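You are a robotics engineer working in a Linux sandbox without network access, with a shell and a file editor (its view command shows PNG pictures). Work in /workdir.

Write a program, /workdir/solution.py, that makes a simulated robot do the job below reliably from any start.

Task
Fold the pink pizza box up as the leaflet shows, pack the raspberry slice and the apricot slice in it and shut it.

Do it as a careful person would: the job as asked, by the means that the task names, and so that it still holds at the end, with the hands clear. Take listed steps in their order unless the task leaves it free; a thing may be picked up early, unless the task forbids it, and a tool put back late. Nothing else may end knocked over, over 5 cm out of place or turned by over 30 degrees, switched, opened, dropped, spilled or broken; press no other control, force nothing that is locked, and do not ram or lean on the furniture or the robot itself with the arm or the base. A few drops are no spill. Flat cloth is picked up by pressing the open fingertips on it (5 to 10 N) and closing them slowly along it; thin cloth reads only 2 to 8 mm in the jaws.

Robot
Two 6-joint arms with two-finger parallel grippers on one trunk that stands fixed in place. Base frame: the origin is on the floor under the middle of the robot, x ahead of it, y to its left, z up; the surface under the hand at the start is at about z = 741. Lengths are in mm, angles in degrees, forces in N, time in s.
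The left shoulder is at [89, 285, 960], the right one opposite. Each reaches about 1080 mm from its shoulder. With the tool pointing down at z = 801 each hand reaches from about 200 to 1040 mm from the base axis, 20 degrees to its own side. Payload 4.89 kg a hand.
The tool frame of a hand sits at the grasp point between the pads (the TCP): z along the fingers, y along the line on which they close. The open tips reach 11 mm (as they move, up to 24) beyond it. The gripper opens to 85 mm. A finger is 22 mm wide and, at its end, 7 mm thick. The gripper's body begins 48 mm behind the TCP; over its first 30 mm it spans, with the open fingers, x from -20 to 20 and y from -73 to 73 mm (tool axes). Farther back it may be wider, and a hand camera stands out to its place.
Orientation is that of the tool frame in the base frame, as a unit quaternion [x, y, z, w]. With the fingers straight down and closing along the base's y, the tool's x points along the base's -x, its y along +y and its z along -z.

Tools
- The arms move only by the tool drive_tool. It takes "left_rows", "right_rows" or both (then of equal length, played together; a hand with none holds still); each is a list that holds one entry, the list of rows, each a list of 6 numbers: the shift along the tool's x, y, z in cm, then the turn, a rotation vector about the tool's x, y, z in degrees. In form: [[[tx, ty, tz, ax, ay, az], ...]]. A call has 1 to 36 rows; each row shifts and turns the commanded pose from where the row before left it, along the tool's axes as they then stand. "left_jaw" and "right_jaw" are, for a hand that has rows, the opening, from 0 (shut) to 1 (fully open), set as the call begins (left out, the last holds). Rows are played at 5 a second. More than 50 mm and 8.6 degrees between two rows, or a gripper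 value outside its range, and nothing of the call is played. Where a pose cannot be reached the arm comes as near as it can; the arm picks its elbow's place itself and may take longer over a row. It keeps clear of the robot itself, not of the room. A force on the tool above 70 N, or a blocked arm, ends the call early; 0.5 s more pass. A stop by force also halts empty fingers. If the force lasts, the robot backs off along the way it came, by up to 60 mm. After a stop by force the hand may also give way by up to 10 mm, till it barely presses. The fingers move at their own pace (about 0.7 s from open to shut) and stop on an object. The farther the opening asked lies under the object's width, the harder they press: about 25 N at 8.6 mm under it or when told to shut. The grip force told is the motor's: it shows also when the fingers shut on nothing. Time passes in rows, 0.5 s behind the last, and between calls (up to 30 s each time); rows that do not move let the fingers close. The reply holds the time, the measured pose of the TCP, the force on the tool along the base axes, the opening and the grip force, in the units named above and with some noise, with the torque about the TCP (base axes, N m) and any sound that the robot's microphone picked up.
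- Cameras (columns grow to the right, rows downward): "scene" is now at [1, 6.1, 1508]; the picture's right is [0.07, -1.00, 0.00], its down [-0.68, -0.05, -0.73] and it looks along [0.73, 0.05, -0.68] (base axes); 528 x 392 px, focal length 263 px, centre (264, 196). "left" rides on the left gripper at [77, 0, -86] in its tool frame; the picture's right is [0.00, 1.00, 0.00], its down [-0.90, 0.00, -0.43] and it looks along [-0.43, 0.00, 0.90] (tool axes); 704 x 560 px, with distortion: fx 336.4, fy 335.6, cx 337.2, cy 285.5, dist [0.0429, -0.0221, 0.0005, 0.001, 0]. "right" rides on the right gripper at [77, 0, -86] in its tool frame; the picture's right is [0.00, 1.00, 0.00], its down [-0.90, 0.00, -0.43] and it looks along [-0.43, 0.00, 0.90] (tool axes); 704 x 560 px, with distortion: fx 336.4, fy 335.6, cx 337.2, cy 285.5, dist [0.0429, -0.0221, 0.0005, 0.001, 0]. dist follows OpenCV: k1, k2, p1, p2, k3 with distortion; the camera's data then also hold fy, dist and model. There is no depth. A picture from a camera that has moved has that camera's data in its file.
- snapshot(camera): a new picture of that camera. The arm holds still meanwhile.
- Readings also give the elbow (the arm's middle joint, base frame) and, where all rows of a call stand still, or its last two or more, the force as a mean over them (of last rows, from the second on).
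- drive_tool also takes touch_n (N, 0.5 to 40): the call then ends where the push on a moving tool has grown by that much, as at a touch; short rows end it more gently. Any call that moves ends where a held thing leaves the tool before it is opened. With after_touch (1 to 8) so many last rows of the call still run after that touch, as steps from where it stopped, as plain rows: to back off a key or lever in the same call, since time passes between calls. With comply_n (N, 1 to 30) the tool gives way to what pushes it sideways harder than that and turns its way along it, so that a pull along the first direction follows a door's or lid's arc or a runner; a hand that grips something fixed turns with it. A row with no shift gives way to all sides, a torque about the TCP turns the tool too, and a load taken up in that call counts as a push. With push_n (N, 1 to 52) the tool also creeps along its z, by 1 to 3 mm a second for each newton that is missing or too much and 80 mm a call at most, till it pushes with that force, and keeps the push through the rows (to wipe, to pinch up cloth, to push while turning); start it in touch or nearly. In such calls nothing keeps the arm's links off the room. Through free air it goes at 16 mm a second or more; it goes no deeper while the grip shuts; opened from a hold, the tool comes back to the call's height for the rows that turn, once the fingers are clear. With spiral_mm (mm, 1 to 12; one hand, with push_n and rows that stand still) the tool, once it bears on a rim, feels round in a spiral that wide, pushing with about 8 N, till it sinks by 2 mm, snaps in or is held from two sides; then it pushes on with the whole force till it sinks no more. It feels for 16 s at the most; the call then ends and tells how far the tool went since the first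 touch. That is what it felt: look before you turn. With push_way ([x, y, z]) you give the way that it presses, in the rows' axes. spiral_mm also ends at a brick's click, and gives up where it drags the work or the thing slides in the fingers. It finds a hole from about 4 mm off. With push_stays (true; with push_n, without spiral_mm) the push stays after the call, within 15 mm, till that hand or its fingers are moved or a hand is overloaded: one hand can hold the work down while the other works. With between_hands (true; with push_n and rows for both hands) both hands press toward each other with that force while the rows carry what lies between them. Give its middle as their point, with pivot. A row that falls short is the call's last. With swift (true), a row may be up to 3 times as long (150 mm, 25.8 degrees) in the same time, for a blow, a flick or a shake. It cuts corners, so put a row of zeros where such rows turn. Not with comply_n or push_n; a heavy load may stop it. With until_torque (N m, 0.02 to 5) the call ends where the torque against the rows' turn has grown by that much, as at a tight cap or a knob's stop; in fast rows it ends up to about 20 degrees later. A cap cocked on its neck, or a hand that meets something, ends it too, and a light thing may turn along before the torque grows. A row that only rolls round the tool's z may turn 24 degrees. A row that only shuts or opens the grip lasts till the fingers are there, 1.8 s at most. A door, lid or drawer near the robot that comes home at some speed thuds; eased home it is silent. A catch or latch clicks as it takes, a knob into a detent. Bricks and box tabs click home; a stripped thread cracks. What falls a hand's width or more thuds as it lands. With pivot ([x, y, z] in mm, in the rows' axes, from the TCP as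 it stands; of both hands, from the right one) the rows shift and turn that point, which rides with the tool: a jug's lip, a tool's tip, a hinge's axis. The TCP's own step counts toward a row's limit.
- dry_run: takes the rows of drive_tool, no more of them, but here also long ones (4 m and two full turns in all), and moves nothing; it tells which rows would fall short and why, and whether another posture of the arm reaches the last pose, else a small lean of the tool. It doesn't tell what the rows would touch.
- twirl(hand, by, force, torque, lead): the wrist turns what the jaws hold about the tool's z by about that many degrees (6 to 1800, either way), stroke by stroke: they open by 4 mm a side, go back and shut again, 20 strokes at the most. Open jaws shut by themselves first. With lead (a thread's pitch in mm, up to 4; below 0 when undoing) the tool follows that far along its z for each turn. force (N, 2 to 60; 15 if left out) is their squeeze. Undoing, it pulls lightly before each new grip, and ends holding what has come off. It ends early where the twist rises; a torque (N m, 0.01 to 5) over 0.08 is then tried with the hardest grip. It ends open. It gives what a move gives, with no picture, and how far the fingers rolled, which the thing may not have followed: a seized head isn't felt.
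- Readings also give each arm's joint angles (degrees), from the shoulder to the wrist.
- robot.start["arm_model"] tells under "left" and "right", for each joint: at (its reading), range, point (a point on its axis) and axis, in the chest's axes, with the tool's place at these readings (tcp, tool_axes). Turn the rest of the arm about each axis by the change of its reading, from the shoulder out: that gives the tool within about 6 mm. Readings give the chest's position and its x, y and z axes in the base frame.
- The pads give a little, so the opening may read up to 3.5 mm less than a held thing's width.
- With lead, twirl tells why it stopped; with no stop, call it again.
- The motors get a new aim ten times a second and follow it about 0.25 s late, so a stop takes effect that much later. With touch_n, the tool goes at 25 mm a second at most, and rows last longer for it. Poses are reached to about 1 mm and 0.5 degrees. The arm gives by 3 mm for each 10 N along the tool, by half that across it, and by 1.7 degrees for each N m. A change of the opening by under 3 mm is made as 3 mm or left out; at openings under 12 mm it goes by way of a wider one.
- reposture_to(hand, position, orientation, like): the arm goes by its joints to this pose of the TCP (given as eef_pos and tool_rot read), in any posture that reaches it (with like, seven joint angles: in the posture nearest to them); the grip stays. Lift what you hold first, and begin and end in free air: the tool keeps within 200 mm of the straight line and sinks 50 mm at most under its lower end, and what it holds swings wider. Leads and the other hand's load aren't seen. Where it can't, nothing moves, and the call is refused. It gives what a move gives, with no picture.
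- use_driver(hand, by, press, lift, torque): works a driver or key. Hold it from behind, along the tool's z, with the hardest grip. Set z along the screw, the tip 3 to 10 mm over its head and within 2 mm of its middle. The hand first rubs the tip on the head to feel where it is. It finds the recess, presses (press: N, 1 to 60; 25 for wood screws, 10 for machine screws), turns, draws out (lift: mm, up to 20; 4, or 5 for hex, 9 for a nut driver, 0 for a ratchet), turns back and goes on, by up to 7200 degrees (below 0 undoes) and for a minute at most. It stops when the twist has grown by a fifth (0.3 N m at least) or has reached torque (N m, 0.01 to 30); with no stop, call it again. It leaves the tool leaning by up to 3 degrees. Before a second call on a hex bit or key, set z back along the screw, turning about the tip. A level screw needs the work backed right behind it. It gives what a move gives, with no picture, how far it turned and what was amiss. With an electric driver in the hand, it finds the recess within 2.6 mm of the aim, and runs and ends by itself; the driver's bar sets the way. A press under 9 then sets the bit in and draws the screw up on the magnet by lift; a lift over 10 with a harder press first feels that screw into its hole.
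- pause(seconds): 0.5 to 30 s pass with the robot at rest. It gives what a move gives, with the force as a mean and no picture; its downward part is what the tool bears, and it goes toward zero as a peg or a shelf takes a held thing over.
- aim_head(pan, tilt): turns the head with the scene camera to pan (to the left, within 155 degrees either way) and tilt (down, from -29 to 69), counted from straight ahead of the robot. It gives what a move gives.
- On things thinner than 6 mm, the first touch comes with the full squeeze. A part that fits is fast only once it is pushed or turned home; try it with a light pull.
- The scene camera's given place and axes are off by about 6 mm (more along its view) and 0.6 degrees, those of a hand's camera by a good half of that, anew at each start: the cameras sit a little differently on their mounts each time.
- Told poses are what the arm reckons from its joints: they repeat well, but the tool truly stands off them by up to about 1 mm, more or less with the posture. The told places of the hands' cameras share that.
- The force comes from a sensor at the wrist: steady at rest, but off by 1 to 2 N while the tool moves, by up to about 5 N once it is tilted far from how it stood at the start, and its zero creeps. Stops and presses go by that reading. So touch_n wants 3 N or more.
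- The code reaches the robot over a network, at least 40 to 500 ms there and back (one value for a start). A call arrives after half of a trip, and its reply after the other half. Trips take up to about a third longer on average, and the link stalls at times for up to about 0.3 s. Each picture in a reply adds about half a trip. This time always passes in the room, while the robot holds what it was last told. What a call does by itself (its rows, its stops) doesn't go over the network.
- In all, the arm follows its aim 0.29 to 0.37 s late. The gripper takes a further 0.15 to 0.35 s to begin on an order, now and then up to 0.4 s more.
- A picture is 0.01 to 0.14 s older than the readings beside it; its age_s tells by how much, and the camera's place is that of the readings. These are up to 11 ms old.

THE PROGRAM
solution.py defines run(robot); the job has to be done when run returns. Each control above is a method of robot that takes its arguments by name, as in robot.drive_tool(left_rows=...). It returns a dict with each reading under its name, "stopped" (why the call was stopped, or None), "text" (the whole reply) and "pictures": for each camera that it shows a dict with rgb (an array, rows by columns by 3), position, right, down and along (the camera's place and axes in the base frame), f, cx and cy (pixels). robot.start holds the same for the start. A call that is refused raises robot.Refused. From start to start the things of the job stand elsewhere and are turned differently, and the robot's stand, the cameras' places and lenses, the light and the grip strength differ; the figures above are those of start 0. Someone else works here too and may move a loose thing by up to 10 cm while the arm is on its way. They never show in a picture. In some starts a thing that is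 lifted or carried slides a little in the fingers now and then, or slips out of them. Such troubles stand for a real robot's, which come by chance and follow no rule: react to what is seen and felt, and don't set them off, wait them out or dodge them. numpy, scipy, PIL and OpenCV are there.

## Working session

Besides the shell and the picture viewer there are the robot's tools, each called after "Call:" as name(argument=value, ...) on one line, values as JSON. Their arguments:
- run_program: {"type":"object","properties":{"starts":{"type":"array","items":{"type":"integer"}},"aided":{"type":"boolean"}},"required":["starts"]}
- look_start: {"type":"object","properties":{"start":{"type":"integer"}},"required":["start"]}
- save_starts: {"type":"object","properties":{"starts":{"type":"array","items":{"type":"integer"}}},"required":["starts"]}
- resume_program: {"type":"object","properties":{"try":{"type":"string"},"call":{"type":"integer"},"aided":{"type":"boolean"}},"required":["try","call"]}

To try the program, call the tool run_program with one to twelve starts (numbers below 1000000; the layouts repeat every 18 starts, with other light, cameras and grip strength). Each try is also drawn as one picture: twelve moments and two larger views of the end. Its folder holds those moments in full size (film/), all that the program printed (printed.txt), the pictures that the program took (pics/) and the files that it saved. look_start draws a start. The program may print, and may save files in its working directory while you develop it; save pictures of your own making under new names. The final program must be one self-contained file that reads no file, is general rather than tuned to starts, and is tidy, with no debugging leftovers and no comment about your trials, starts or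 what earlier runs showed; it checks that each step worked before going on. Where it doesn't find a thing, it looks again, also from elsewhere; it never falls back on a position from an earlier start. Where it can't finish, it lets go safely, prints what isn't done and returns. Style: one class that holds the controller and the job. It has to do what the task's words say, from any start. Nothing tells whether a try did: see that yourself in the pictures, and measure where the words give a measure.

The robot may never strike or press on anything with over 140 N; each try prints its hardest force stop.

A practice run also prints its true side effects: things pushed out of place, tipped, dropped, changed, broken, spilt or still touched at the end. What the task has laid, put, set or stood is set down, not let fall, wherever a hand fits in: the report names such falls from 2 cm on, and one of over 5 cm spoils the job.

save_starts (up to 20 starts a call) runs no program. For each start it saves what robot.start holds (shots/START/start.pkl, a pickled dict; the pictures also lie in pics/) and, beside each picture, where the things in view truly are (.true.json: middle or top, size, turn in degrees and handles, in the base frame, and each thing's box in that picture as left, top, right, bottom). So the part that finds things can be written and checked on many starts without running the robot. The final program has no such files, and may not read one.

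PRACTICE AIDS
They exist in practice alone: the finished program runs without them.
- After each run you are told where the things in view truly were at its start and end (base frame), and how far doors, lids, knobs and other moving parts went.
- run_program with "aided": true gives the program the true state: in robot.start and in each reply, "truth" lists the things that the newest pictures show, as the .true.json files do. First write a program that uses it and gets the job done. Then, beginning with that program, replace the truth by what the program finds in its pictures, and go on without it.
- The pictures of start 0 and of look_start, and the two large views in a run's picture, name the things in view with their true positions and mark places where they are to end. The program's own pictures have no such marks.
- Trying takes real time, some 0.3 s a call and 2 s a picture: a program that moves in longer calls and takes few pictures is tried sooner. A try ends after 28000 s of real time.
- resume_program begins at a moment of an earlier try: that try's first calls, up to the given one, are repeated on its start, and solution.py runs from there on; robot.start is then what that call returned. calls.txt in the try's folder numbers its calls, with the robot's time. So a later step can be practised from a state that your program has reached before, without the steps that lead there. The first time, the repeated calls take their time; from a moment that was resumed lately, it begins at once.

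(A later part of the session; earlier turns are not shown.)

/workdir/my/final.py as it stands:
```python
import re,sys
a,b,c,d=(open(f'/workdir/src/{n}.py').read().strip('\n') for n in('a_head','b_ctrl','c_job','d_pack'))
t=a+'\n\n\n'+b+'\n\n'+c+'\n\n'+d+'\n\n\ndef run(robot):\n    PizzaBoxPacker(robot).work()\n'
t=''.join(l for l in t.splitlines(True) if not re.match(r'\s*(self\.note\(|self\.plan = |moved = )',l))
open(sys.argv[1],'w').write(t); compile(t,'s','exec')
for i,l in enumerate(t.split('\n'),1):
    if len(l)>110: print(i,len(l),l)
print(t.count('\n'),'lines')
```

Call:
resume_program(try="055_start2025", call=257, aided=true)

```text
start 2025: the program ran to its end; ended at 821 s after 113 calls; force stops 0; side effects: none; picture: runs/056_start2025/film.png
truly, at the start (base frame, mm): pink pizza box middle [898.0, 26.0, 742.0], turned 22.0 degrees; raspberry slice middle [897.0, -191.0, 761.0], turned 75.0 degrees; pink pizza box inside top [898.0, 28.0, 744.0], turned 22.0 degrees; apricot slice middle [932.0, -313.0, 761.0], turned -5.0 degrees; pink pizza box left lid wing middle [748.0, 154.0, 742.0], turned to 0.0 degrees (shut 90.0, open 0.0); pink pizza box lid flap middle [804.0, 259.0, 742.0], turned to 0.0 degrees (shut 90.0, open 0.0); pink pizza box left back ear middle [772.0, 70.0, 742.0], turned to 0.0 degrees (shut 90.0, open 0.0); pink pizza box lid middle [834.0, 186.0, 742.0], turned to 0.0 degrees (shut 90.0, open 0.0); pink pizza box back wall middle [865.0, 108.0, 742.0], turned to -0.0 degrees (shut 90.0, open 0.0); pink pizza box left side middle [805.0, -12.0, 742.0], turned to 0.0 degrees (shut 90.0, open 0.0); pink pizza box right lid wing middle [918.0, 222.0, 742.0], turned to 0.0 degrees (shut 90.0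, open 0.0)
truly, at the end (base frame, mm): pink pizza box middle [833.0, 124.0, 742.0], turned 3.0 degrees; pink pizza box wall top middle [836.0, 58.0, 782.0], turned to 86.5 degrees (shut 90.0, open 0.0); pink pizza box front wall middle [837.0, 55.0, 762.0], turned to 89.2 degrees (shut 90.0, open 0.0); pink pizza box lid flap middle [836.0, 66.0, 767.0], turned to 86.2 degrees (shut 90.0, open 0.0); pink pizza box inner wall middle [836.0, 62.0, 763.0], turned to 92.4 degrees (shut 90.0, open 0.0); pink pizza box left front ear middle [779.0, 55.0, 762.0], turned to 89.5 degrees (shut 90.0, open 0.0); pink pizza box back wall middle [829.0, 194.0, 762.0], turned to 86.7 degrees (shut 90.0, open 0.0); pink pizza box lid middle [833.0, 131.0, 782.0], turned to 93.0 degrees (shut 90.0, open 0.0); pink pizza box left lid wing middle [756.0, 125.0, 767.0], turned to 88.6 degrees (shut 90.0, open 0.0); pink pizza box left side middle [751.0, 120.0, 762.0], turned to 88.9 degrees (shut 90.0, open 0.0); pink pizza box left back ear middle [770.0, 187.0, 762.0], turned to 89.2 degrees (shut 90.0, open 0.0); pink pizza box right lid wing middle [910.0, 132.0, 767.0], turned to 89.3 degrees (shut 90.0, open 0.0); pink pizza box right side middle [915.0, 128.0, 762.0], turned to 88.9 degrees (shut 90.0, open 0.0); pastry board middle [938.0, -269.0, 747.0], turned -98.0 degrees; box leaflet middle [1190.0, 18.0, 874.0], turned -88.0 degrees; folded green t-shirt middle [990.0, 336.0, 465.0], turned -89.0 degrees
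truly, parts that move: pink pizza box left lid wing turns from 90 (shut) to 0 (open) degrees: 0 at the start, 0 to 160.7 on the way, 88.6 at the end; pink pizza box lid flap turns from 90 (shut) to 0 (open) degrees: 0 at the start, 0 to 105.7 on the way, 86.2 at the end; pink pizza box left back ear turns from 90 (shut) to 0 (open) degrees: 0 at the start, -78.2 to 149.8 on the way, 89.2 at the end; pink pizza box lid turns from 90 (shut) to 0 (open) degrees: 0 at the start, -1.7 to 93 on the way, 93 at the end; pink pizza box back wall turns from 90 (shut) to 0 (open) degrees: -0 at the start, -0.4 to 90.7 on the way, 86.7 at the end; pink pizza box left side turns from 90 (shut) to 0 (open) degrees: 0 at the start, 0 to 160.5 on the way, 88.9 at the end; pink pizza box right lid wing turns from 90 (shut) to 0 (open) degrees: 0 at the start, 0 to 160.6 on the way, 89.3 at the end; pink pizza box right back ear turns from 90 (shut) to 0 (open) degrees: 0 at the start, -75.5 to 144.6 on the way, 89.2 at the end
```

```bash
cd /workdir && sed -n '/== raise_lid/,/== pack/p' runs/056_start2025/log.txt | tail -7 | cut -c1-150
```

```text
618.2  grip 2.7 [1.6 -0.7 1.6] 25  
624.5  swung True [0.09 2.4 -1.1] 2.7 None | nS=88.6 fS=88.5 nB=85.9 back=55.2 lid=5.5
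633 v3 look left 1 [0.14 0.01 0.17] [14.1] | nB=79.2 back=15.5 lid=-1.7 nW=88.8
644.4  wall [-2.7 2.9 9.9] | nB=89 fB=89 back=84.9 lid=25.2
648.3  ramp [-0.8 0.13 2.1] | back=81.2 lid=41.2
656.3 v4 look left 0.93 [0.36 -1.2 0.02] [37.6 23.7] | OFF=[0.95 -0.4 0.74] nB=83.4 fB=83.4 back=39.2 lid=22.8
== pack 658.9
```

```bash
cd /workdir && python3 my/final.py solution.py && cp solution.py my/final_057.py && rm -rf src_057 && cp -r src src_057 && wc -l solution.py && grep -nE "note|truth|pickle|open\(" solution.py; python3 -m pyflakes solution.py 2>&1 | head; tail -8 solution.py
```

```text
1194 lines
1194 solution.py
python3.13: No module named pyflakes
            except (RuntimeError, self.robot.Refused) as trouble:
                print(f"Stopped: {trouble}. Not done: {', '.join(name for name, _ in steps[index:])}.")
                break
        self.withdraw()


def run(robot):
    PizzaBoxPacker(robot).work()
```

Call:
run_program(starts=[2028,2029,2030,2031,2032,2033,2034,2035,2036,2037,2038,2039])

```text
start 2028: the program ran to its end; ended at 836 s after 396 calls; force stops 0; side effects: none; picture: runs/057_start2028/film.png
truly, at the start (base frame, mm): pink pizza box middle [803.0, 207.0, 747.0], turned 11.0 degrees; raspberry slice middle [852.0, 20.0, 766.0], turned 144.0 degrees; pink pizza box inside top [803.0, 209.0, 749.0], turned 11.0 degrees; apricot slice middle [867.0, -117.0, 766.0], turned 14.0 degrees; pink pizza box left lid wing middle [680.0, 361.0, 747.0], turned to 0.0 degrees (shut 90.0, open 0.0); pink pizza box left back ear middle [687.0, 274.0, 747.0], turned to 0.0 degrees (shut 90.0, open 0.0); pink pizza box lid middle [770.0, 376.0, 747.0], turned to 0.0 degrees (shut 90.0, open 0.0); pink pizza box lid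 flap middle [755.0, 454.0, 747.0], turned to 0.0 degrees (shut 90.0, open 0.0); pink pizza box left side middle [704.0, 188.0, 747.0], turned to 0.0 degrees (shut 90.0, open 0.0); pink pizza box back wall middle [786.0, 294.0, 747.0], turned to -0.0 degrees (shut 90.0, open 0.0); pink pizza box left front ear middle [722.0, 100.0, 747.0], turned to -0.0 degrees (shut 90.0, open 0.0); pastry board middle [859.0, -73.0, 752.0], turned -79.0 degrees; pink pizza box right lid wing middle [859.0, 397.0, 747.0], turned to 0.0 degrees (shut 90.0, open 0.0)
truly, at the end (base frame, mm): pink pizza box middle [720.0, 230.0, 747.0], turned 4.0 degrees; pink pizza box left back ear middle [655.0, 291.0, 767.0], turned to 89.3 degrees (shut 90.0, open 0.0)
truly, parts that move: pink pizza box left lid wing turns from 90 (shut) to 0 (open) degrees: 0 at the start, 0 to 160 on the way, 88.5 at the end; pink pizza box left back ear turns from 90 (shut) to 0 (open) degrees: 0 at the start, -78.7 to 150.4 on the way, 89.3 at the end; pink pizza box lid turns from 90 (shut) to 0 (open) degrees: 0 at the start, -1.4 to 93 on the way, 93 at the end; pink pizza box lid flap turns from 90 (shut) to 0 (open) degrees: 0 at the start, 0 to 102 on the way, 86.1 at the end; pink pizza box left side turns from 90 (shut) to 0 (open) degrees: 0 at the start, 0 to 160.7 on the way, 88.9 at the end; pink pizza box back wall turns from 90 (shut) to 0 (open) degrees: -0 at the start, -0.3 to 90.7 on the way, 86.7 at the end; pink pizza box left front ear turns from 90 (shut) to 0 (open) degrees: -0 at the start, -78.8 to 168.9 on the way, 89.5 at the end; pink pizza box right lid wing turns from 90 (shut) to 0 (open) degrees: 0 at the start, 0 to 162.2 on the way, 89.3 at the end

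start 2029: the program ran to its end; ended at 760 s after 348 calls; force stops 0; side effects: none; picture: runs/057_start2029/film.png
truly, at the start (base frame, mm): pink pizza box middle [796.0, 208.0, 739.0], turned 8.0 degrees; raspberry slice middle [833.0, 3.0, 758.0], turned -2.0 degrees; pink pizza box inside top [796.0, 210.0, 740.0], turned 8.0 degrees; apricot slice middle [903.0, -135.0, 758.0], turned 0.0 degrees; pink pizza box left lid wing middle [682.0, 370.0, 739.0], turned to 0.0 degrees (shut 90.0, open 0.0); pink pizza box left back ear middle [684.0, 283.0, 739.0], turned to 0.0 degrees (shut 90.0, open 0.0); pink pizza box left side middle [696.0, 195.0, 739.0], turned to 0.0 degrees (shut 90.0, open 0.0); pink pizza box lid middle [773.0, 379.0, 739.0], turned to 0.0 degrees (shut 90.0, open 0.0); pink pizza box lid flap middle [763.0, 458.0, 739.0], turned to 0.0 degrees (shut 90.0, open 0.0); pink pizza box back wall middle [784.0, 296.0, 739.0], turned to -0.0 degrees (shut 90.0, open 0.0); pastry board middle [905.0, -90.0, 743.0], turned -93.0 degrees; pink pizza box left front ear middle [708.0, 106.0, 739.0], turned to -0.0 degrees (shut 90.0, open 0.0); pink pizza box right lid wing middle [864.0, 394.0, 739.0], turned to 0.0 degrees (shut 90.0, open 0.0); pink pizza box inner wall middle [813.0, 75.0, 739.0], turned to 0.0 degrees (shut 90.0, open 0.0); pink pizza box right back ear middle [884.0, 309.0, 739.0], turned to 0.0 degrees (shut 90.0, open 0.0); pink pizza box wall top middle [810.0, 98.0, 739.0], turned to 0.0 degrees (shut 90.0, open 0.0)
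truly, at the end (base frame, mm): pink pizza box middle [747.0, 222.0, 739.0], turned 4.0 degrees; pink pizza box inside top [747.0, 224.0, 740.0], turned 4.0 degrees
truly, parts that move: pink pizza box left lid wing turns from 90 (shut) to 0 (open) degrees: 0 at the start, 0 to 162.2 on the way, 89.3 at the end; pink pizza box left back ear turns from 90 (shut) to 0 (open) degrees: 0 at the start, -78.4 to 149.6 on the way, 89.3 at the end; pink pizza box left side turns from 90 (shut) to 0 (open) degrees: 0 at the start, 0 to 160.6 on the way, 88.9 at the end; pink pizza box lid turns from 90 (shut) to 0 (open) degrees: 0 at the start, -1.6 to 92.8 on the way, 92.8 at the end; pink pizza box lid flap turns from 90 (shut) to 0 (open) degrees: 0 at the start, 0 to 101.4 on the way, 86.3 at the end; pink pizza box back wall turns from 90 (shut) to 0 (open) degrees: -0 at the start, -0.4 to 90.7 on the way, 86.7 at the end; pink pizza box left front ear turns from 90 (shut) to 0 (open) degrees: -0 at the start, -78.4 to 166.7 on the way, 89.5 at the end; pink pizza box right lid wing turns from 90 (shut) to 0 (open) degrees: 0 at the start, 0 to 162.1 on the way, 89.3 at the end

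start 2030: the program ran to its end; ended at 778 s after 357 calls; force stops 0; side effects: none; picture: runs/057_start2030/film.png
truly, at the start (base frame, mm): pink pizza box middle [808.0, 7.0, 735.0], turned -7.0 degrees; raspberry slice middle [708.0, -200.0, 754.0], turned 22.0 degrees; pink pizza box inside top [808.0, 9.0, 736.0], turned -7.0 degrees; apricot slice middle [748.0, -323.0, 754.0], turned -10.0 degrees; pink pizza box left back ear middle [719.0, 106.0, 735.0], turned to 0.0 degrees (shut 90.0, open 0.0); pink pizza box left lid wing middle [738.0, 191.0, 735.0], turned to 0.0 degrees (shut 90.0, open 0.0); pink pizza box left side middle [708.0, 19.0, 735.0], turned to 0.0 degrees (shut 90.0, open 0.0); pastry board middle [758.0, -280.0, 739.0], turned -103.0 degrees; pink pizza box lid middle [829.0, 178.0, 735.0], turned to 0.0 degrees (shut 90.0, open 0.0); pink pizza box back wall middle [819.0, 95.0, 735.0], turned to -0.0 degrees (shut 90.0, open 0.0); pink pizza box lid flap middle [838.0, 256.0, 735.0], turned to 0.0 degrees (shut 90.0, open 0.0); pink pizza box left front ear middle [697.0, -70.0, 735.0], turned to -0.0 degrees (shut 90.0, open 0.0); pink pizza box right lid wing middle [920.0, 170.0, 735.0], turned to 0.0 degrees (shut 90.0, open 0.0); pink pizza box right back ear middle [919.0, 82.0, 735.0], turned to 0.0 degrees (shut 90.0, open 0.0); pink pizza box front wall middle [798.0, -81.0, 735.0], turned to -0.0 degrees (shut 90.0, open 0.0); pink pizza box wall top middle [795.0, -104.0, 735.0], turned to 0.0 degrees (shut 90.0, open 0.0)
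truly, at the end (base frame, mm): pink pizza box middle [768.0, 114.0, 735.0], turned -11.0 degrees
truly, parts that move: pink pizza box left back ear turns from 90 (shut) to 0 (open) degrees: 0 at the start, -78.1 to 151.6 on the way, 89.3 at the end; pink pizza box left lid wing turns from 90 (shut) to 0 (open) degrees: 0 at the start, 0 to 160.4 on the way, 88.2 at the end; pink pizza box left side turns from 90 (shut) to 0 (open) degrees: 0 at the start, 0 to 160.4 on the way, 88.9 at the end; pink pizza box lid turns from 90 (shut) to 0 (open) degrees: 0 at the start, -2.2 to 92.9 on the way, 92.9 at the end; pink pizza box back wall turns from 90 (shut) to 0 (open) degrees: -0 at the start, -0.4 to 90.7 on the way, 86.7 at the end; pink pizza box lid flap turns from 90 (shut) to 0 (open) degrees: 0 at the start, 0 to 100.8 on the way, 86.2 at the end; pink pizza box left front ear turns from 90 (shut) to 0 (open) degrees: -0 at the start, -78.2 to 165.2 on the way, 89.5 at the end; pink pizza box right lid wing turns from 90 (shut) to 0 (open) degrees: 0 at the start, 0 to 162.3 on the way, 88.9 at the end

start 2031: the program ran to its end; ended at 775 s after 381 calls; force stops 0; side effects: none; picture: runs/057_start2031/film.png
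truly, at the start (base frame, mm): pink pizza box middle [821.0, 192.0, 749.0], turned -6.0 degrees; raspberry slice middle [761.0, 6.0, 768.0], turned 115.0 degrees; pink pizza box inside top [822.0, 193.0, 750.0], turned -6.0 degrees; apricot slice middle [790.0, -137.0, 768.0], turned -3.0 degrees; pink pizza box left lid wing middle [747.0, 375.0, 749.0], turned to 0.0 degrees (shut 90.0, open 0.0); pink pizza box left back ear middle [730.0, 289.0, 749.0], turned to 0.0 degrees (shut 90.0, open 0.0); pink pizza box lid flap middle [846.0, 442.0, 749.0], turned to 0.0 degrees (shut 90.0, open 0.0); pink pizza box lid middle [838.0, 363.0, 749.0], turned to 0.0 degrees (shut 90.0, open 0.0); pink pizza box back wall middle [830.0, 280.0, 749.0], turned to -0.0 degrees (shut 90.0, open 0.0); pink pizza box left side middle [721.0, 202.0, 749.0], turned to 0.0 degrees (shut 90.0, open 0.0); pastry board middle [794.0, -92.0, 753.0], turned -96.0 degrees; pink pizza box right lid wing middle [929.0, 357.0, 749.0], turned to 0.0 degrees (shut 90.0, open 0.0)
truly, at the end (base frame, mm): pink pizza box middle [716.0, 240.0, 749.0], turned -12.0 degrees; pink pizza box left back ear middle [671.0, 317.0, 768.0], turned to 89.3 degrees (shut 90.0, open 0.0); pink pizza box left lid wing middle [641.0, 261.0, 774.0], turned to 88.5 degrees (shut 90.0, open 0.0); pink pizza box left side middle [636.0, 257.0, 768.0], turned to 88.9 degrees (shut 90.0, open 0.0)
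truly, parts that move: pink pizza box left lid wing turns from 90 (shut) to 0 (open) degrees: 0 at the start, 0 to 161.2 on the way, 88.5 at the end; pink pizza box left back ear turns from 90 (shut) to 0 (open) degrees: 0 at the start, -78.9 to 149.6 on the way, 89.3 at the end; pink pizza box lid flap turns from 90 (shut) to 0 (open) degrees: 0 at the start, 0 to 104.3 on the way, 86.2 at the end; pink pizza box lid turns from 90 (shut) to 0 (open) degrees: 0 at the start, -1.5 to 93 on the way, 93 at the end; pink pizza box back wall turns from 90 (shut) to 0 (open) degrees: -0 at the start, -0.4 to 90.7 on the way, 86.7 at the end; pink pizza box left side turns from 90 (shut) to 0 (open) degrees: 0 at the start, 0 to 160.8 on the way, 88.9 at the end; pink pizza box right lid wing turns from 90 (shut) to 0 (open) degrees: 0 at the start, 0 to 161.6 on the way, 88.9 at the end; pink pizza box right back ear turns from 90 (shut) to 0 (open) degrees: 0 at the start, -76.4 to 150 on the way, 89.3 at the end

start 2032: the program ran to its end; ended at 820 s after 401 calls; force stops 0; side effects: none; picture: runs/057_start2032/film.png
truly, at the start (base frame, mm): pink pizza box middle [755.0, 424.0, 746.0], turned 6.0 degrees; raspberry slice middle [829.0, 229.0, 765.0], turned -64.0 degrees; pink pizza box inside top [755.0, 426.0, 747.0], turned 6.0 degrees; apricot slice middle [791.0, 96.0, 765.0], turned 9.0 degrees; pink pizza box left lid wing middle [645.0, 588.0, 746.0], turned to 0.0 degrees (shut 90.0, open 0.0); pink pizza box left back ear middle [645.0, 501.0, 746.0], turned to 0.0 degrees (shut 90.0, open 0.0); pink pizza box left side middle [654.0, 413.0, 746.0], turned to 0.0 degrees (shut 90.0, open 0.0); pink pizza box lid middle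 [737.0, 596.0, 746.0], turned to 0.0 degrees (shut 90.0, open 0.0); pink pizza box back wall middle [746.0, 513.0, 746.0], turned to -0.0 degrees (shut 90.0, open 0.0); pink pizza box lid flap middle [728.0, 674.0, 746.0], turned to 0.0 degrees (shut 90.0, open 0.0); pastry board middle [786.0, 141.0, 750.0], turned -84.0 degrees; pink pizza box left front ear middle [664.0, 324.0, 746.0], turned to -0.0 degrees (shut 90.0, open 0.0); pink pizza box right lid wing middle [827.0, 608.0, 746.0], turned to 0.0 degrees (shut 90.0, open 0.0); pink pizza box right back ear middle [846.0, 523.0, 746.0], turned to 0.0 degrees (shut 90.0, open 0.0); pink pizza box front wall middle [765.0, 336.0, 746.0], turned to -0.0 degrees (shut 90.0, open 0.0); pink pizza box wall top middle [767.0, 313.0, 746.0], turned to 0.0 degrees (shut 90.0, open 0.0)
truly, at the end (base frame, mm): pink pizza box middle [634.0, 326.0, 746.0], turned 7.0 degrees; pink pizza box left back ear middle [566.0, 384.0, 765.0], turned to 89.3 degrees (shut 90.0, open 0.0); pink pizza box back wall middle [625.0, 395.0, 765.0], turned to 86.7 degrees (shut 90.0, open 0.0); pink pizza box left lid wing middle [556.0, 320.0, 771.0], turned to 89.1 degrees (shut 90.0, open 0.0); pink pizza box left side middle [552.0, 315.0, 765.0], turned to 88.9 degrees (shut 90.0, open 0.0); pink pizza box lid middle [633.0, 333.0, 785.0], turned to 92.9 degrees (shut 90.0, open 0.0); pink pizza box right lid wing middle [709.0, 340.0, 771.0], turned to 89.6 degrees (shut 90.0, open 0.0); pink pizza box wall top middle [642.0, 260.0, 785.0], turned to 82.0 degrees (shut 90.0, open 0.0); pink pizza box right side middle [715.0, 336.0, 765.0], turned to 88.9 degrees (shut 90.0, open 0.0); pink pizza box inner wall middle [641.0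, 264.0, 766.0], turned to 96.8 degrees (shut 90.0, open 0.0); pink pizza box front wall middle [642.0, 257.0, 765.0], turned to 89.3 degrees (shut 90.0, open 0.0)
truly, parts that move: pink pizza box left lid wing turns from 90 (shut) to 0 (open) degrees: 0 at the start, 0 to 162.6 on the way, 89.1 at the end; pink pizza box left back ear turns from 90 (shut) to 0 (open) degrees: 0 at the start, -78.9 to 150.4 on the way, 89.3 at the end; pink pizza box left side turns from 90 (shut) to 0 (open) degrees: 0 at the start, 0 to 161 on the way, 88.9 at the end; pink pizza box lid turns from 90 (shut) to 0 (open) degrees: 0 at the start, -1.7 to 92.9 on the way, 92.9 at the end; pink pizza box back wall turns from 90 (shut) to 0 (open) degrees: -0 at the start, -0.3 to 90.7 on the way, 86.7 at the end; pink pizza box lid flap turns from 90 (shut) to 0 (open) degrees: 0 at the start, 0 to 104.4 on the way, 86.3 at the end; pink pizza box left front ear turns from 90 (shut) to 0 (open) degrees: -0 at the start, -78.9 to 167.8 on the way, 89.5 at the end; pink pizza box right lid wing turns from 90 (shut) to 0 (open) degrees: 0 at the start, 0 to 162.2 on the way, 89.6 at the end

start 2033: the program ran to its end; ended at 776 s after 372 calls; force stops 0; side effects: none; picture: runs/057_start2033/film.png
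truly, at the start (base frame, mm): pink pizza box middle [752.0, 263.0, 732.0], turned 19.0 degrees; raspberry slice middle [828.0, -128.0, 748.0], turned -173.0 degrees; pink pizza box inside top [751.0, 265.0, 733.0], turned 19.0 degrees; apricot slice middle [823.0, -62.0, 751.0], turned 18.0 degrees; pink pizza box back wall middle [722.0, 347.0, 732.0], turned to -0.0 degrees (shut 90.0, open 0.0); pink pizza box lid middle [694.0, 425.0, 732.0], turned to 0.0 degrees (shut 90.0, open 0.0); pink pizza box left back ear middle [627.0, 312.0, 732.0], turned to 0.0 degrees (shut 90.0, open 0.0); pink pizza box right back ear middle [817.0, 380.0, 732.0], turned to 0.0 degrees (shut 90.0, open 0.0); pink pizza box left lid wing middle [607.0, 397.0, 732.0], turned to 0.0 degrees (shut 90.0, open 0.0); pink pizza box right lid wing middle [779.0, 458.0, 732.0], turned to 0.0 degrees (shut 90.0, open 0.0); pink pizza box left side middle [656.0, 229.0, 732.0], turned to 0.0 degrees (shut 90.0, open 0.0); pink pizza box right side middle [847.0, 297.0, 732.0], turned to 0.0 degrees (shut 90.0, open 0.0); pink pizza box lid flap middle [668.0, 500.0, 732.0], turned to 0.0 degrees (shut 90.0, open 0.0); pink pizza box front wall middle [781.0, 179.0, 732.0], turned to -0.0 degrees (shut 90.0, open 0.0); pink pizza box wall top middle [789.0, 158.0, 732.0], turned to 0.0 degrees (shut 90.0, open 0.0); pink pizza box left front ear middle [686.0, 145.0, 732.0], turned to -0.0 degrees (shut 90.0, open 0.0)
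truly, at the end (base frame, mm): pink pizza box middle [696.0, 251.0, 732.0], turned 8.0 degrees; pink pizza box left back ear middle [627.0, 308.0, 752.0], turned to 89.2 degrees (shut 90.0, open 0.0); pink pizza box back wall middle [686.0, 321.0, 752.0], turned to 86.7 degrees (shut 90.0, open 0.0); pink pizza box left lid wing middle [618.0, 245.0, 757.0], turned to 88.9 degrees (shut 90.0, open 0.0); pink pizza box left side middle [614.0, 240.0, 752.0], turned to 88.9 degrees (shut 90.0, open 0.0)
truly, parts that move: pink pizza box back wall turns from 90 (shut) to 0 (open) degrees: -0 at the start, -0.3 to 90.7 on the way, 86.7 at the end; pink pizza box lid turns from 90 (shut) to 0 (open) degrees: 0 at the start, -1.5 to 93.1 on the way, 93 at the end; pink pizza box left back ear turns from 90 (shut) to 0 (open) degrees: 0 at the start, -78.9 to 149.6 on the way, 89.2 at the end; pink pizza box right back ear turns from 90 (shut) to 0 (open) degrees: 0 at the start, -78.3 to 149.9 on the way, 89.2 at the end; pink pizza box left lid wing turns from 90 (shut) to 0 (open) degrees: 0 at the start, 0 to 163.5 on the way, 88.9 at the end; pink pizza box right lid wing turns from 90 (shut) to 0 (open) degrees: 0 at the start, 0 to 163.2 on the way, 89.7 at the end; pink pizza box left side turns from 90 (shut) to 0 (open) degrees: 0 at the start, 0 to 161.1 on the way, 88.9 at the end; pink pizza box right side turns from 90 (shut) to 0 (open) degrees: 0 at the start, 0 to 160.5 on the way, 88.9 at the end

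start 2034: the program ran to its end; ended at 1040 s after 494 calls; force stops 0; side effects: bake red broken; picture: runs/057_start2034/film.png
truly, at the start (base frame, mm): pink pizza box middle [827.0, 199.0, 732.0], turned 23.0 degrees; raspberry slice middle [767.0, -8.0, 751.0], turned -32.0 degrees; pink pizza box inside top [826.0, 200.0, 734.0], turned 23.0 degrees; apricot slice middle [845.0, -131.0, 751.0], turned 10.0 degrees; pink pizza box left lid wing middle [674.0, 324.0, 732.0], turned to 0.0 degrees (shut 90.0, open 0.0); pink pizza box left back ear middle [700.0, 240.0, 732.0], turned to 0.0 degrees (shut 90.0, open 0.0); pastry board middle [840.0, -87.0, 737.0], turned -83.0 degrees; pink pizza box lid flap middle [728.0, 430.0, 732.0], turned to 0.0 degrees (shut 90.0, open 0.0); pink pizza box lid middle [759.0, 357.0, 732.0], turned to 0.0 degrees (shut 90.0, open 0.0); pink pizza box back wall middle [792.0, 280.0, 732.0], turned to -0.0 degrees (shut 90.0, open 0.0); pink pizza box left side middle [734.0, 159.0, 732.0], turned to 0.0 degrees (shut 90.0, open 0.0); pink pizza box left front ear middle [769.0, 76.0, 732.0], turned to -0.0 degrees (shut 90.0, open 0.0); pink pizza box right lid wing middle [843.0, 395.0, 732.0], turned to 0.0 degrees (shut 90.0, open 0.0); pink pizza box inner wall middle [879.0, 75.0, 732.0], turned to 0.0 degrees (shut 90.0, open 0.0); pink pizza box right back ear middle [885.0, 319.0, 732.0], turned to 0.0 degrees (shut 90.0, open 0.0); pink pizza box wall top middle [871.0, 96.0, 732.0], turned to 0.0 degrees (shut 90.0, open 0.0)
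truly, at the end (base frame, mm): pink pizza box middle [701.0, 228.0, 732.0], turned 15.0 degrees; pink pizza box left back ear middle [627.0, 277.0, 752.0], turned to 89.2 degrees (shut 90.0, open 0.0); pink pizza box back wall middle [683.0, 296.0, 752.0], turned to 86.8 degrees (shut 90.0, open 0.0)
truly, parts that move: pink pizza box left lid wing turns from 90 (shut) to 0 (open) degrees: 0 at the start, 0 to 161.8 on the way, 89.3 at the end; pink pizza box left back ear turns from 90 (shut) to 0 (open) degrees: 0 at the start, -78.9 to 149.1 on the way, 89.2 at the end; pink pizza box lid flap turns from 90 (shut) to 0 (open) degrees: 0 at the start, 0 to 103.3 on the way, 85.3 at the end; pink pizza box lid turns from 90 (shut) to 0 (open) degrees: 0 at the start, -1.5 to 94 on the way, 94 at the end; pink pizza box back wall turns from 90 (shut) to 0 (open) degrees: -0 at the start, -0.4 to 90.7 on the way, 86.8 at the end; pink pizza box left side turns from 90 (shut) to 0 (open) degrees: 0 at the start, 0 to 161 on the way, 89.3 at the end; pink pizza box left front ear turns from 90 (shut) to 0 (open) degrees: -0 at the start, -78.9 to 169.8 on the way, 89.5 at the end; pink pizza box right lid wing turns from 90 (shut) to 0 (open) degrees: 0 at the start, 0 to 162.4 on the way, 89.7 at the end

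start 2035: the program ran to its end; ended at 757 s after 356 calls; force stops 0; side effects: none; picture: runs/057_start2035/film.png
truly, at the start (base frame, mm): pink pizza box middle [782.0, 186.0, 749.0], turned 5.0 degrees; raspberry slice middle [850.0, -71.0, 768.0], turned 172.0 degrees; pink pizza box inside top [782.0, 187.0, 751.0], turned 5.0 degrees; apricot slice middle [812.0, -152.0, 768.0], turned 9.0 degrees; pastry board middle [807.0, -107.0, 754.0], turned -84.0 degrees; pink pizza box left lid wing middle [676.0, 352.0, 749.0], turned to 0.0 degrees (shut 90.0, open 0.0); pink pizza box left back ear middle [674.0, 265.0, 749.0], turned to 0.0 degrees (shut 90.0, open 0.0); pink pizza box lid middle [767.0, 357.0, 749.0], turned to 0.0 degrees (shut 90.0, open 0.0); pink pizza box lid flap middle [761.0, 436.0, 749.0], turned to 0.0 degrees (shut 90.0, open 0.0); pink pizza box back wall middle [774.0, 274.0, 749.0], turned to -0.0 degrees (shut 90.0, open 0.0); pink pizza box left side middle [681.0, 177.0, 749.0], turned to 0.0 degrees (shut 90.0, open 0.0); pink pizza box inner wall middle [793.0, 52.0, 749.0], turned to 0.0 degrees (shut 90.0, open 0.0); pink pizza box left front ear middle [689.0, 87.0, 749.0], turned to -0.0 degrees (shut 90.0, open 0.0); pink pizza box right lid wing middle [858.0, 368.0, 749.0], turned to 0.0 degrees (shut 90.0, open 0.0); pink pizza box wall top middle [792.0, 74.0, 749.0], turned to 0.0 degrees (shut 90.0, open 0.0); pink pizza box right back ear middle [875.0, 282.0, 749.0], turned to 0.0 degrees (shut 90.0, open 0.0)
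truly, at the end (base frame, mm): pink pizza box middle [750.0, 193.0, 749.0], turned 5.0 degrees
truly, parts that move: pink pizza box left lid wing turns from 90 (shut) to 0 (open) degrees: 0 at the start, 0 to 158.2 on the way, 87.8 at the end; pink pizza box left back ear turns from 90 (shut) to 0 (open) degrees: 0 at the start, -77.5 to 151 on the way, 89.3 at the end; pink pizza box lid turns from 90 (shut) to 0 (open) degrees: 0 at the start, -1.6 to 92.9 on the way, 92.9 at the end; pink pizza box lid flap turns from 90 (shut) to 0 (open) degrees: 0 at the start, 0 to 99.2 on the way, 86.2 at the end; pink pizza box back wall turns from 90 (shut) to 0 (open) degrees: -0 at the start, -0.4 to 90.7 on the way, 86.7 at the end; pink pizza box left side turns from 90 (shut) to 0 (open) degrees: 0 at the start, 0 to 160.3 on the way, 88.9 at the end; pink pizza box inner wall turns from 90 (shut) to 0 (open) degrees: 0 at the start, 0 to 109.8 on the way, 93.5 at the end; pink pizza box left front ear turns from 90 (shut) to 0 (open) degrees: -0 at the start, -77.6 to 168.8 on the way, 89.5 at the end

start 2036: the program ran to its end; ended at 771 s after 351 calls; force stops 0; side effects: none; picture: runs/057_start2036/film.png
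truly, at the start (base frame, mm): pink pizza box middle [826.0, 133.0, 732.0], turned -17.0 degrees; raspberry slice middle [915.0, -62.0, 751.0], turned 135.0 degrees; pink pizza box inside top [826.0, 135.0, 734.0], turned -17.0 degrees; apricot slice middle [859.0, -180.0, 751.0], turned 12.0 degrees; pink pizza box left side middle [729.0, 162.0, 732.0], turned to 0.0 degrees (shut 90.0, open 0.0); pink pizza box left front ear middle [703.0, 76.0, 732.0], turned to -0.0 degrees (shut 90.0, open 0.0); pink pizza box left back ear middle [754.0, 246.0, 732.0], turned to 0.0 degrees (shut 90.0, open 0.0); pink pizza box left lid wing middle [788.0, 327.0, 732.0], turned to 0.0 degrees (shut 90.0, open 0.0); pink pizza box front wall middle [800.0, 48.0, 732.0], turned to -0.0 degrees (shut 90.0, open 0.0); pink pizza box back wall middle [851.0, 218.0, 732.0], turned to -0.0 degrees (shut 90.0, open 0.0); pink pizza box wall top middle [794.0, 26.0, 732.0], turned to 0.0 degrees (shut 90.0, open 0.0); pink pizza box inner wall middle [787.0, 4.0, 732.0], turned to 0.0 degrees (shut 90.0, open 0.0); pink pizza box lid middle [875.0, 298.0, 732.0], turned to 0.0 degrees (shut 90.0, open 0.0)
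truly, at the end (base frame, mm): pink pizza box middle [772.0, 178.0, 732.0], turned -15.0 degrees
truly, parts that move: pink pizza box left side turns from 90 (shut) to 0 (open) degrees: 0 at the start, 0 to 160.7 on the way, 88.9 at the end; pink pizza box left front ear turns from 90 (shut) to 0 (open) degrees: -0 at the start, -78.9 to 169.3 on the way, 89.5 at the end; pink pizza box left back ear turns from 90 (shut) to 0 (open) degrees: 0 at the start, -78.9 to 148.9 on the way, 89.2 at the end; pink pizza box left lid wing turns from 90 (shut) to 0 (open) degrees: 0 at the start, 0 to 159.6 on the way, 88.4 at the end; pink pizza box front wall turns from 90 (shut) to 0 (open) degrees: -0 at the start, -0.1 to 90.7 on the way, 89.2 at the end; pink pizza box back wall turns from 90 (shut) to 0 (open) degrees: -0 at the start, -0.4 to 90.7 on the way, 86.7 at the end; pink pizza box wall top turns from 90 (shut) to 0 (open) degrees: 0 at the start, 0 to 98.7 on the way, 86.1 at the end; pink pizza box inner wall turns from 90 (shut) to 0 (open) degrees: 0 at the start, 0 to 108.7 on the way, 92.9 at the end

start 2037: the program ran to its end; ended at 788 s after 367 calls; force stops 0; side effects: none; picture: runs/057_start2037/film.png
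truly, at the start (base frame, mm): pink pizza box middle [831.0, 308.0, 750.0], turned 37.0 degrees; raspberry slice middle [839.0, 23.0, 769.0], turned 34.0 degrees; pink pizza box inside top [830.0, 310.0, 752.0], turned 37.0 degrees; apricot slice middle [978.0, -3.0, 769.0], turned 48.0 degrees; pink pizza box left lid wing middle [652.0, 391.0, 750.0], turned to 0.0 degrees (shut 90.0, open 0.0); pink pizza box lid middle [727.0, 445.0, 750.0], turned to 0.0 degrees (shut 90.0, open 0.0); pink pizza box lid flap middle [679.0, 508.0, 750.0], turned to 0.0 degrees (shut 90.0, open 0.0); pink pizza box left back ear middle [698.0, 317.0, 750.0], turned to 0.0 degrees (shut 90.0, open 0.0); pink pizza box back wall middle [777.0, 379.0, 750.0], turned to -0.0 degrees (shut 90.0, open 0.0); pink pizza box right lid wing middle [798.0, 503.0, 750.0], turned to 0.0 degrees (shut 90.0, open 0.0); pink pizza box left side middle [751.0, 247.0, 750.0], turned to 0.0 degrees (shut 90.0, open 0.0); pink pizza box right back ear middle [858.0, 439.0, 750.0], turned to 0.0 degrees (shut 90.0, open 0.0); pink pizza box right side middle [912.0, 370.0, 750.0], turned to 0.0 degrees (shut 90.0, open 0.0); pink pizza box left front ear middle [806.0, 175.0, 750.0], turned to -0.0 degrees (shut 90.0, open 0.0); pink pizza box front wall middle [885.0, 238.0, 750.0], turned to -0.0 degrees (shut 90.0, open 0.0); pink pizza box wall top middle [899.0, 219.0, 750.0], turned to 0.0 degrees (shut 90.0, open 0.0)
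truly, at the end (base frame, mm): pink pizza box middle [719.0, 258.0, 750.0], turned 30.0 degrees; pink pizza box left back ear middle [635.0, 285.0, 770.0], turned to 89.3 degrees (shut 90.0, open 0.0); pink pizza box back wall middle [684.0, 318.0, 770.0], turned to 86.7 degrees (shut 90.0, open 0.0)
truly, parts that move: pink pizza box left lid wing turns from 90 (shut) to 0 (open) degrees: 0 at the start, 0 to 161.6 on the way, 89.3 at the end; pink pizza box lid turns from 90 (shut) to 0 (open) degrees: 0 at the start, -1.5 to 92.8 on the way, 92.8 at the end; pink pizza box lid flap turns from 90 (shut) to 0 (open) degrees: 0 at the start, 0 to 103.9 on the way, 86.3 at the end; pink pizza box left back ear turns from 90 (shut) to 0 (open) degrees: 0 at the start, -78.7 to 149.6 on the way, 89.3 at the end; pink pizza box back wall turns from 90 (shut) to 0 (open) degrees: -0 at the start, -0.3 to 90.7 on the way, 86.7 at the end; pink pizza box right lid wing turns from 90 (shut) to 0 (open) degrees: 0 at the start, 0 to 161.4 on the way, 89.6 at the end; pink pizza box left side turns from 90 (shut) to 0 (open) degrees: 0 at the start, 0 to 160.6 on the way, 88.9 at the end; pink pizza box right back ear turns from 90 (shut) to 0 (open) degrees: 0 at the start, -77 to 150.3 on the way, 89.3 at the end

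start 2038: the program ran to its end; ended at 761 s after 361 calls; force stops 0; side effects: none; picture: runs/057_start2038/film.png
truly, at the start (base frame, mm): pink pizza box middle [806.0, 16.0, 735.0], turned -1.0 degrees; raspberry slice middle [703.0, -180.0, 752.0], turned -18.0 degrees; pink pizza box inside top [806.0, 17.0, 736.0], turned -1.0 degrees; apricot slice middle [757.0, -311.0, 754.0], turned -17.0 degrees; pink pizza box left back ear middle [708.0, 106.0, 735.0], turned to 0.0 degrees (shut 90.0, open 0.0); pink pizza box left lid wing middle [719.0, 193.0, 735.0], turned to 0.0 degrees (shut 90.0, open 0.0); pink pizza box left side middle [705.0, 18.0, 735.0], turned to 0.0 degrees (shut 90.0, open 0.0); pastry board middle [773.0, -269.0, 739.0], turned -110.0 degrees; pink pizza box left front ear middle [703.0, -72.0, 735.0], turned to -0.0 degrees (shut 90.0, open 0.0); pink pizza box lid middle [811.0, 188.0, 735.0], turned to 0.0 degrees (shut 90.0, open 0.0); pink pizza box back wall middle [809.0, 104.0, 735.0], turned to -0.0 degrees (shut 90.0, open 0.0); pink pizza box lid flap middle [813.0, 267.0, 735.0], turned to 0.0 degrees (shut 90.0, open 0.0); pink pizza box inner wall middle [803.0, -118.0, 735.0], turned to 0.0 degrees (shut 90.0, open 0.0); pink pizza box wall top middle [804.0, -96.0, 735.0], turned to 0.0 degrees (shut 90.0, open 0.0)
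truly, at the end (base frame, mm): pink pizza box middle [754.0, 102.0, 735.0], turned -8.0 degrees
truly, parts that move: pink pizza box left back ear turns from 90 (shut) to 0 (open) degrees: 0 at the start, -78.2 to 152.4 on the way, 89.2 at the end; pink pizza box left lid wing turns from 90 (shut) to 0 (open) degrees: 0 at the start, 0 to 160.7 on the way, 88.4 at the end; pink pizza box left side turns from 90 (shut) to 0 (open) degrees: 0 at the start, 0 to 160.5 on the way, 88.9 at the end; pink pizza box left front ear turns from 90 (shut) to 0 (open) degrees: -0 at the start, -78.3 to 169.4 on the way, 89.5 at the end; pink pizza box lid turns from 90 (shut) to 0 (open) degrees: 0 at the start, -1.5 to 93 on the way, 93 at the end; pink pizza box back wall turns from 90 (shut) to 0 (open) degrees: -0 at the start, -0.3 to 90.7 on the way, 86.7 at the end; pink pizza box lid flap turns from 90 (shut) to 0 (open) degrees: 0 at the start, 0 to 104.7 on the way, 86.1 at the end; pink pizza box inner wall turns from 90 (shut) to 0 (open) degrees: 0 at the start, 0 to 109.9 on the way, 91.9 at the end

start 2039: the program ran to its end; ended at 790 s after 366 calls; force stops 0; side effects: none; picture: runs/057_start2039/film.png
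truly, at the start (base frame, mm): pink pizza box middle [801.0, 145.0, 733.0], turned 7.0 degrees; raspberry slice middle [844.0, -41.0, 752.0], turned -77.0 degrees; pink pizza box inside top [801.0, 147.0, 734.0], turned 7.0 degrees; apricot slice middle [843.0, -182.0, 752.0], turned 10.0 degrees; pink pizza box left back ear middle [690.0, 220.0, 733.0], turned to 0.0 degrees (shut 90.0, open 0.0); pink pizza box left lid wing middle [688.0, 307.0, 733.0], turned to 0.0 degrees (shut 90.0, open 0.0); pink pizza box left side middle [701.0, 133.0, 733.0], turned to 0.0 degrees (shut 90.0, open 0.0); pink pizza box back wall middle [790.0, 233.0, 733.0], turned to -0.0 degrees (shut 90.0, open 0.0); pastry board middle [837.0, -138.0, 737.0], turned -83.0 degrees; pink pizza box lid middle [779.0, 316.0, 733.0], turned to 0.0 degrees (shut 90.0, open 0.0); pink pizza box left front ear middle [712.0, 43.0, 733.0], turned to -0.0 degrees (shut 90.0, open 0.0); pink pizza box lid flap middle [769.0, 395.0, 733.0], turned to 0.0 degrees (shut 90.0, open 0.0); pink pizza box inner wall middle [818.0, 12.0, 733.0], turned to 0.0 degrees (shut 90.0, open 0.0); pink pizza box wall top middle [815.0, 35.0, 733.0], turned to 0.0 degrees (shut 90.0, open 0.0); pink pizza box front wall middle [812.0, 57.0, 733.0], turned to -0.0 degrees (shut 90.0, open 0.0); pink pizza box right lid wing middle [870.0, 330.0, 733.0], turned to 0.0 degrees (shut 90.0, open 0.0)
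truly, at the end (base frame, mm): pink pizza box middle [746.0, 191.0, 733.0], turned 6.0 degrees
truly, parts that move: pink pizza box left back ear turns from 90 (shut) to 0 (open) degrees: 0 at the start, -78.9 to 149.5 on the way, 89.3 at the end; pink pizza box left lid wing turns from 90 (shut) to 0 (open) degrees: 0 at the start, 0 to 160.6 on the way, 88.9 at the end; pink pizza box left side turns from 90 (shut) to 0 (open) degrees: 0 at the start, 0 to 160.8 on the way, 88.9 at the end; pink pizza box back wall turns from 90 (shut) to 0 (open) degrees: -0 at the start, -0.4 to 90.7 on the way, 86.7 at the end; pink pizza box lid turns from 90 (shut) to 0 (open) degrees: 0 at the start, -1.6 to 93 on the way, 93 at the end; pink pizza box left front ear turns from 90 (shut) to 0 (open) degrees: -0 at the start, -78.9 to 168.6 on the way, 89.5 at the end; pink pizza box lid flap turns from 90 (shut) to 0 (open) degrees: 0 at the start, 0 to 104.9 on the way, 86 at the end; pink pizza box inner wall turns from 90 (shut) to 0 (open) degrees: 0 at the start, 0 to 109.3 on the way, 91.7 at the end
```

```bash
cd /workdir; cat runs/057_*/printed.txt; ls runs/057_start2034/pics/*.png | sed 's/.*\///; s/.png//' | tail -n +38 | tr '\n' ' '; python3 - <<'E'
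import glob,cv2,numpy as np
fs=sorted(glob.glob('runs/057_start2034/pics/*.png'))[44:]
ims=[]
for f in fs[:48]:
    im=cv2.resize(cv2.imread(f),(250,199),interpolation=cv2.INTER_AREA); cv2.putText(im,f.split('/')[-1][:5],(4,16),0,.55,(0,255,255),2); ims.append(im)
while len(ims)%8: ims.append(ims[0]*0)
cv2.imwrite('pics/t2034.png',np.vstack([np.hstack(ims[i:i+8]) for i in range(0,len(ims),8)]))
E
```

```text
233_left 249_left 255_left 270_left 275_left 291_left 295_left 299_left 307_left 313_left 319_right 321_right 325_right 327_right 335_right 337_right 340_right 345_right 347_right 351_right 353_right 362_right 364_right 369_right 371_right 375_right 377_right 398_right 402_right 404_right 423_right 428_right 430_right 448_right 450_right 453_left 462_right 465_right 469_right 471_right 481_right 483_right 485_right 488_left 498_right 502_right 504_right 522_right 525_left 529_left 546_left 
```

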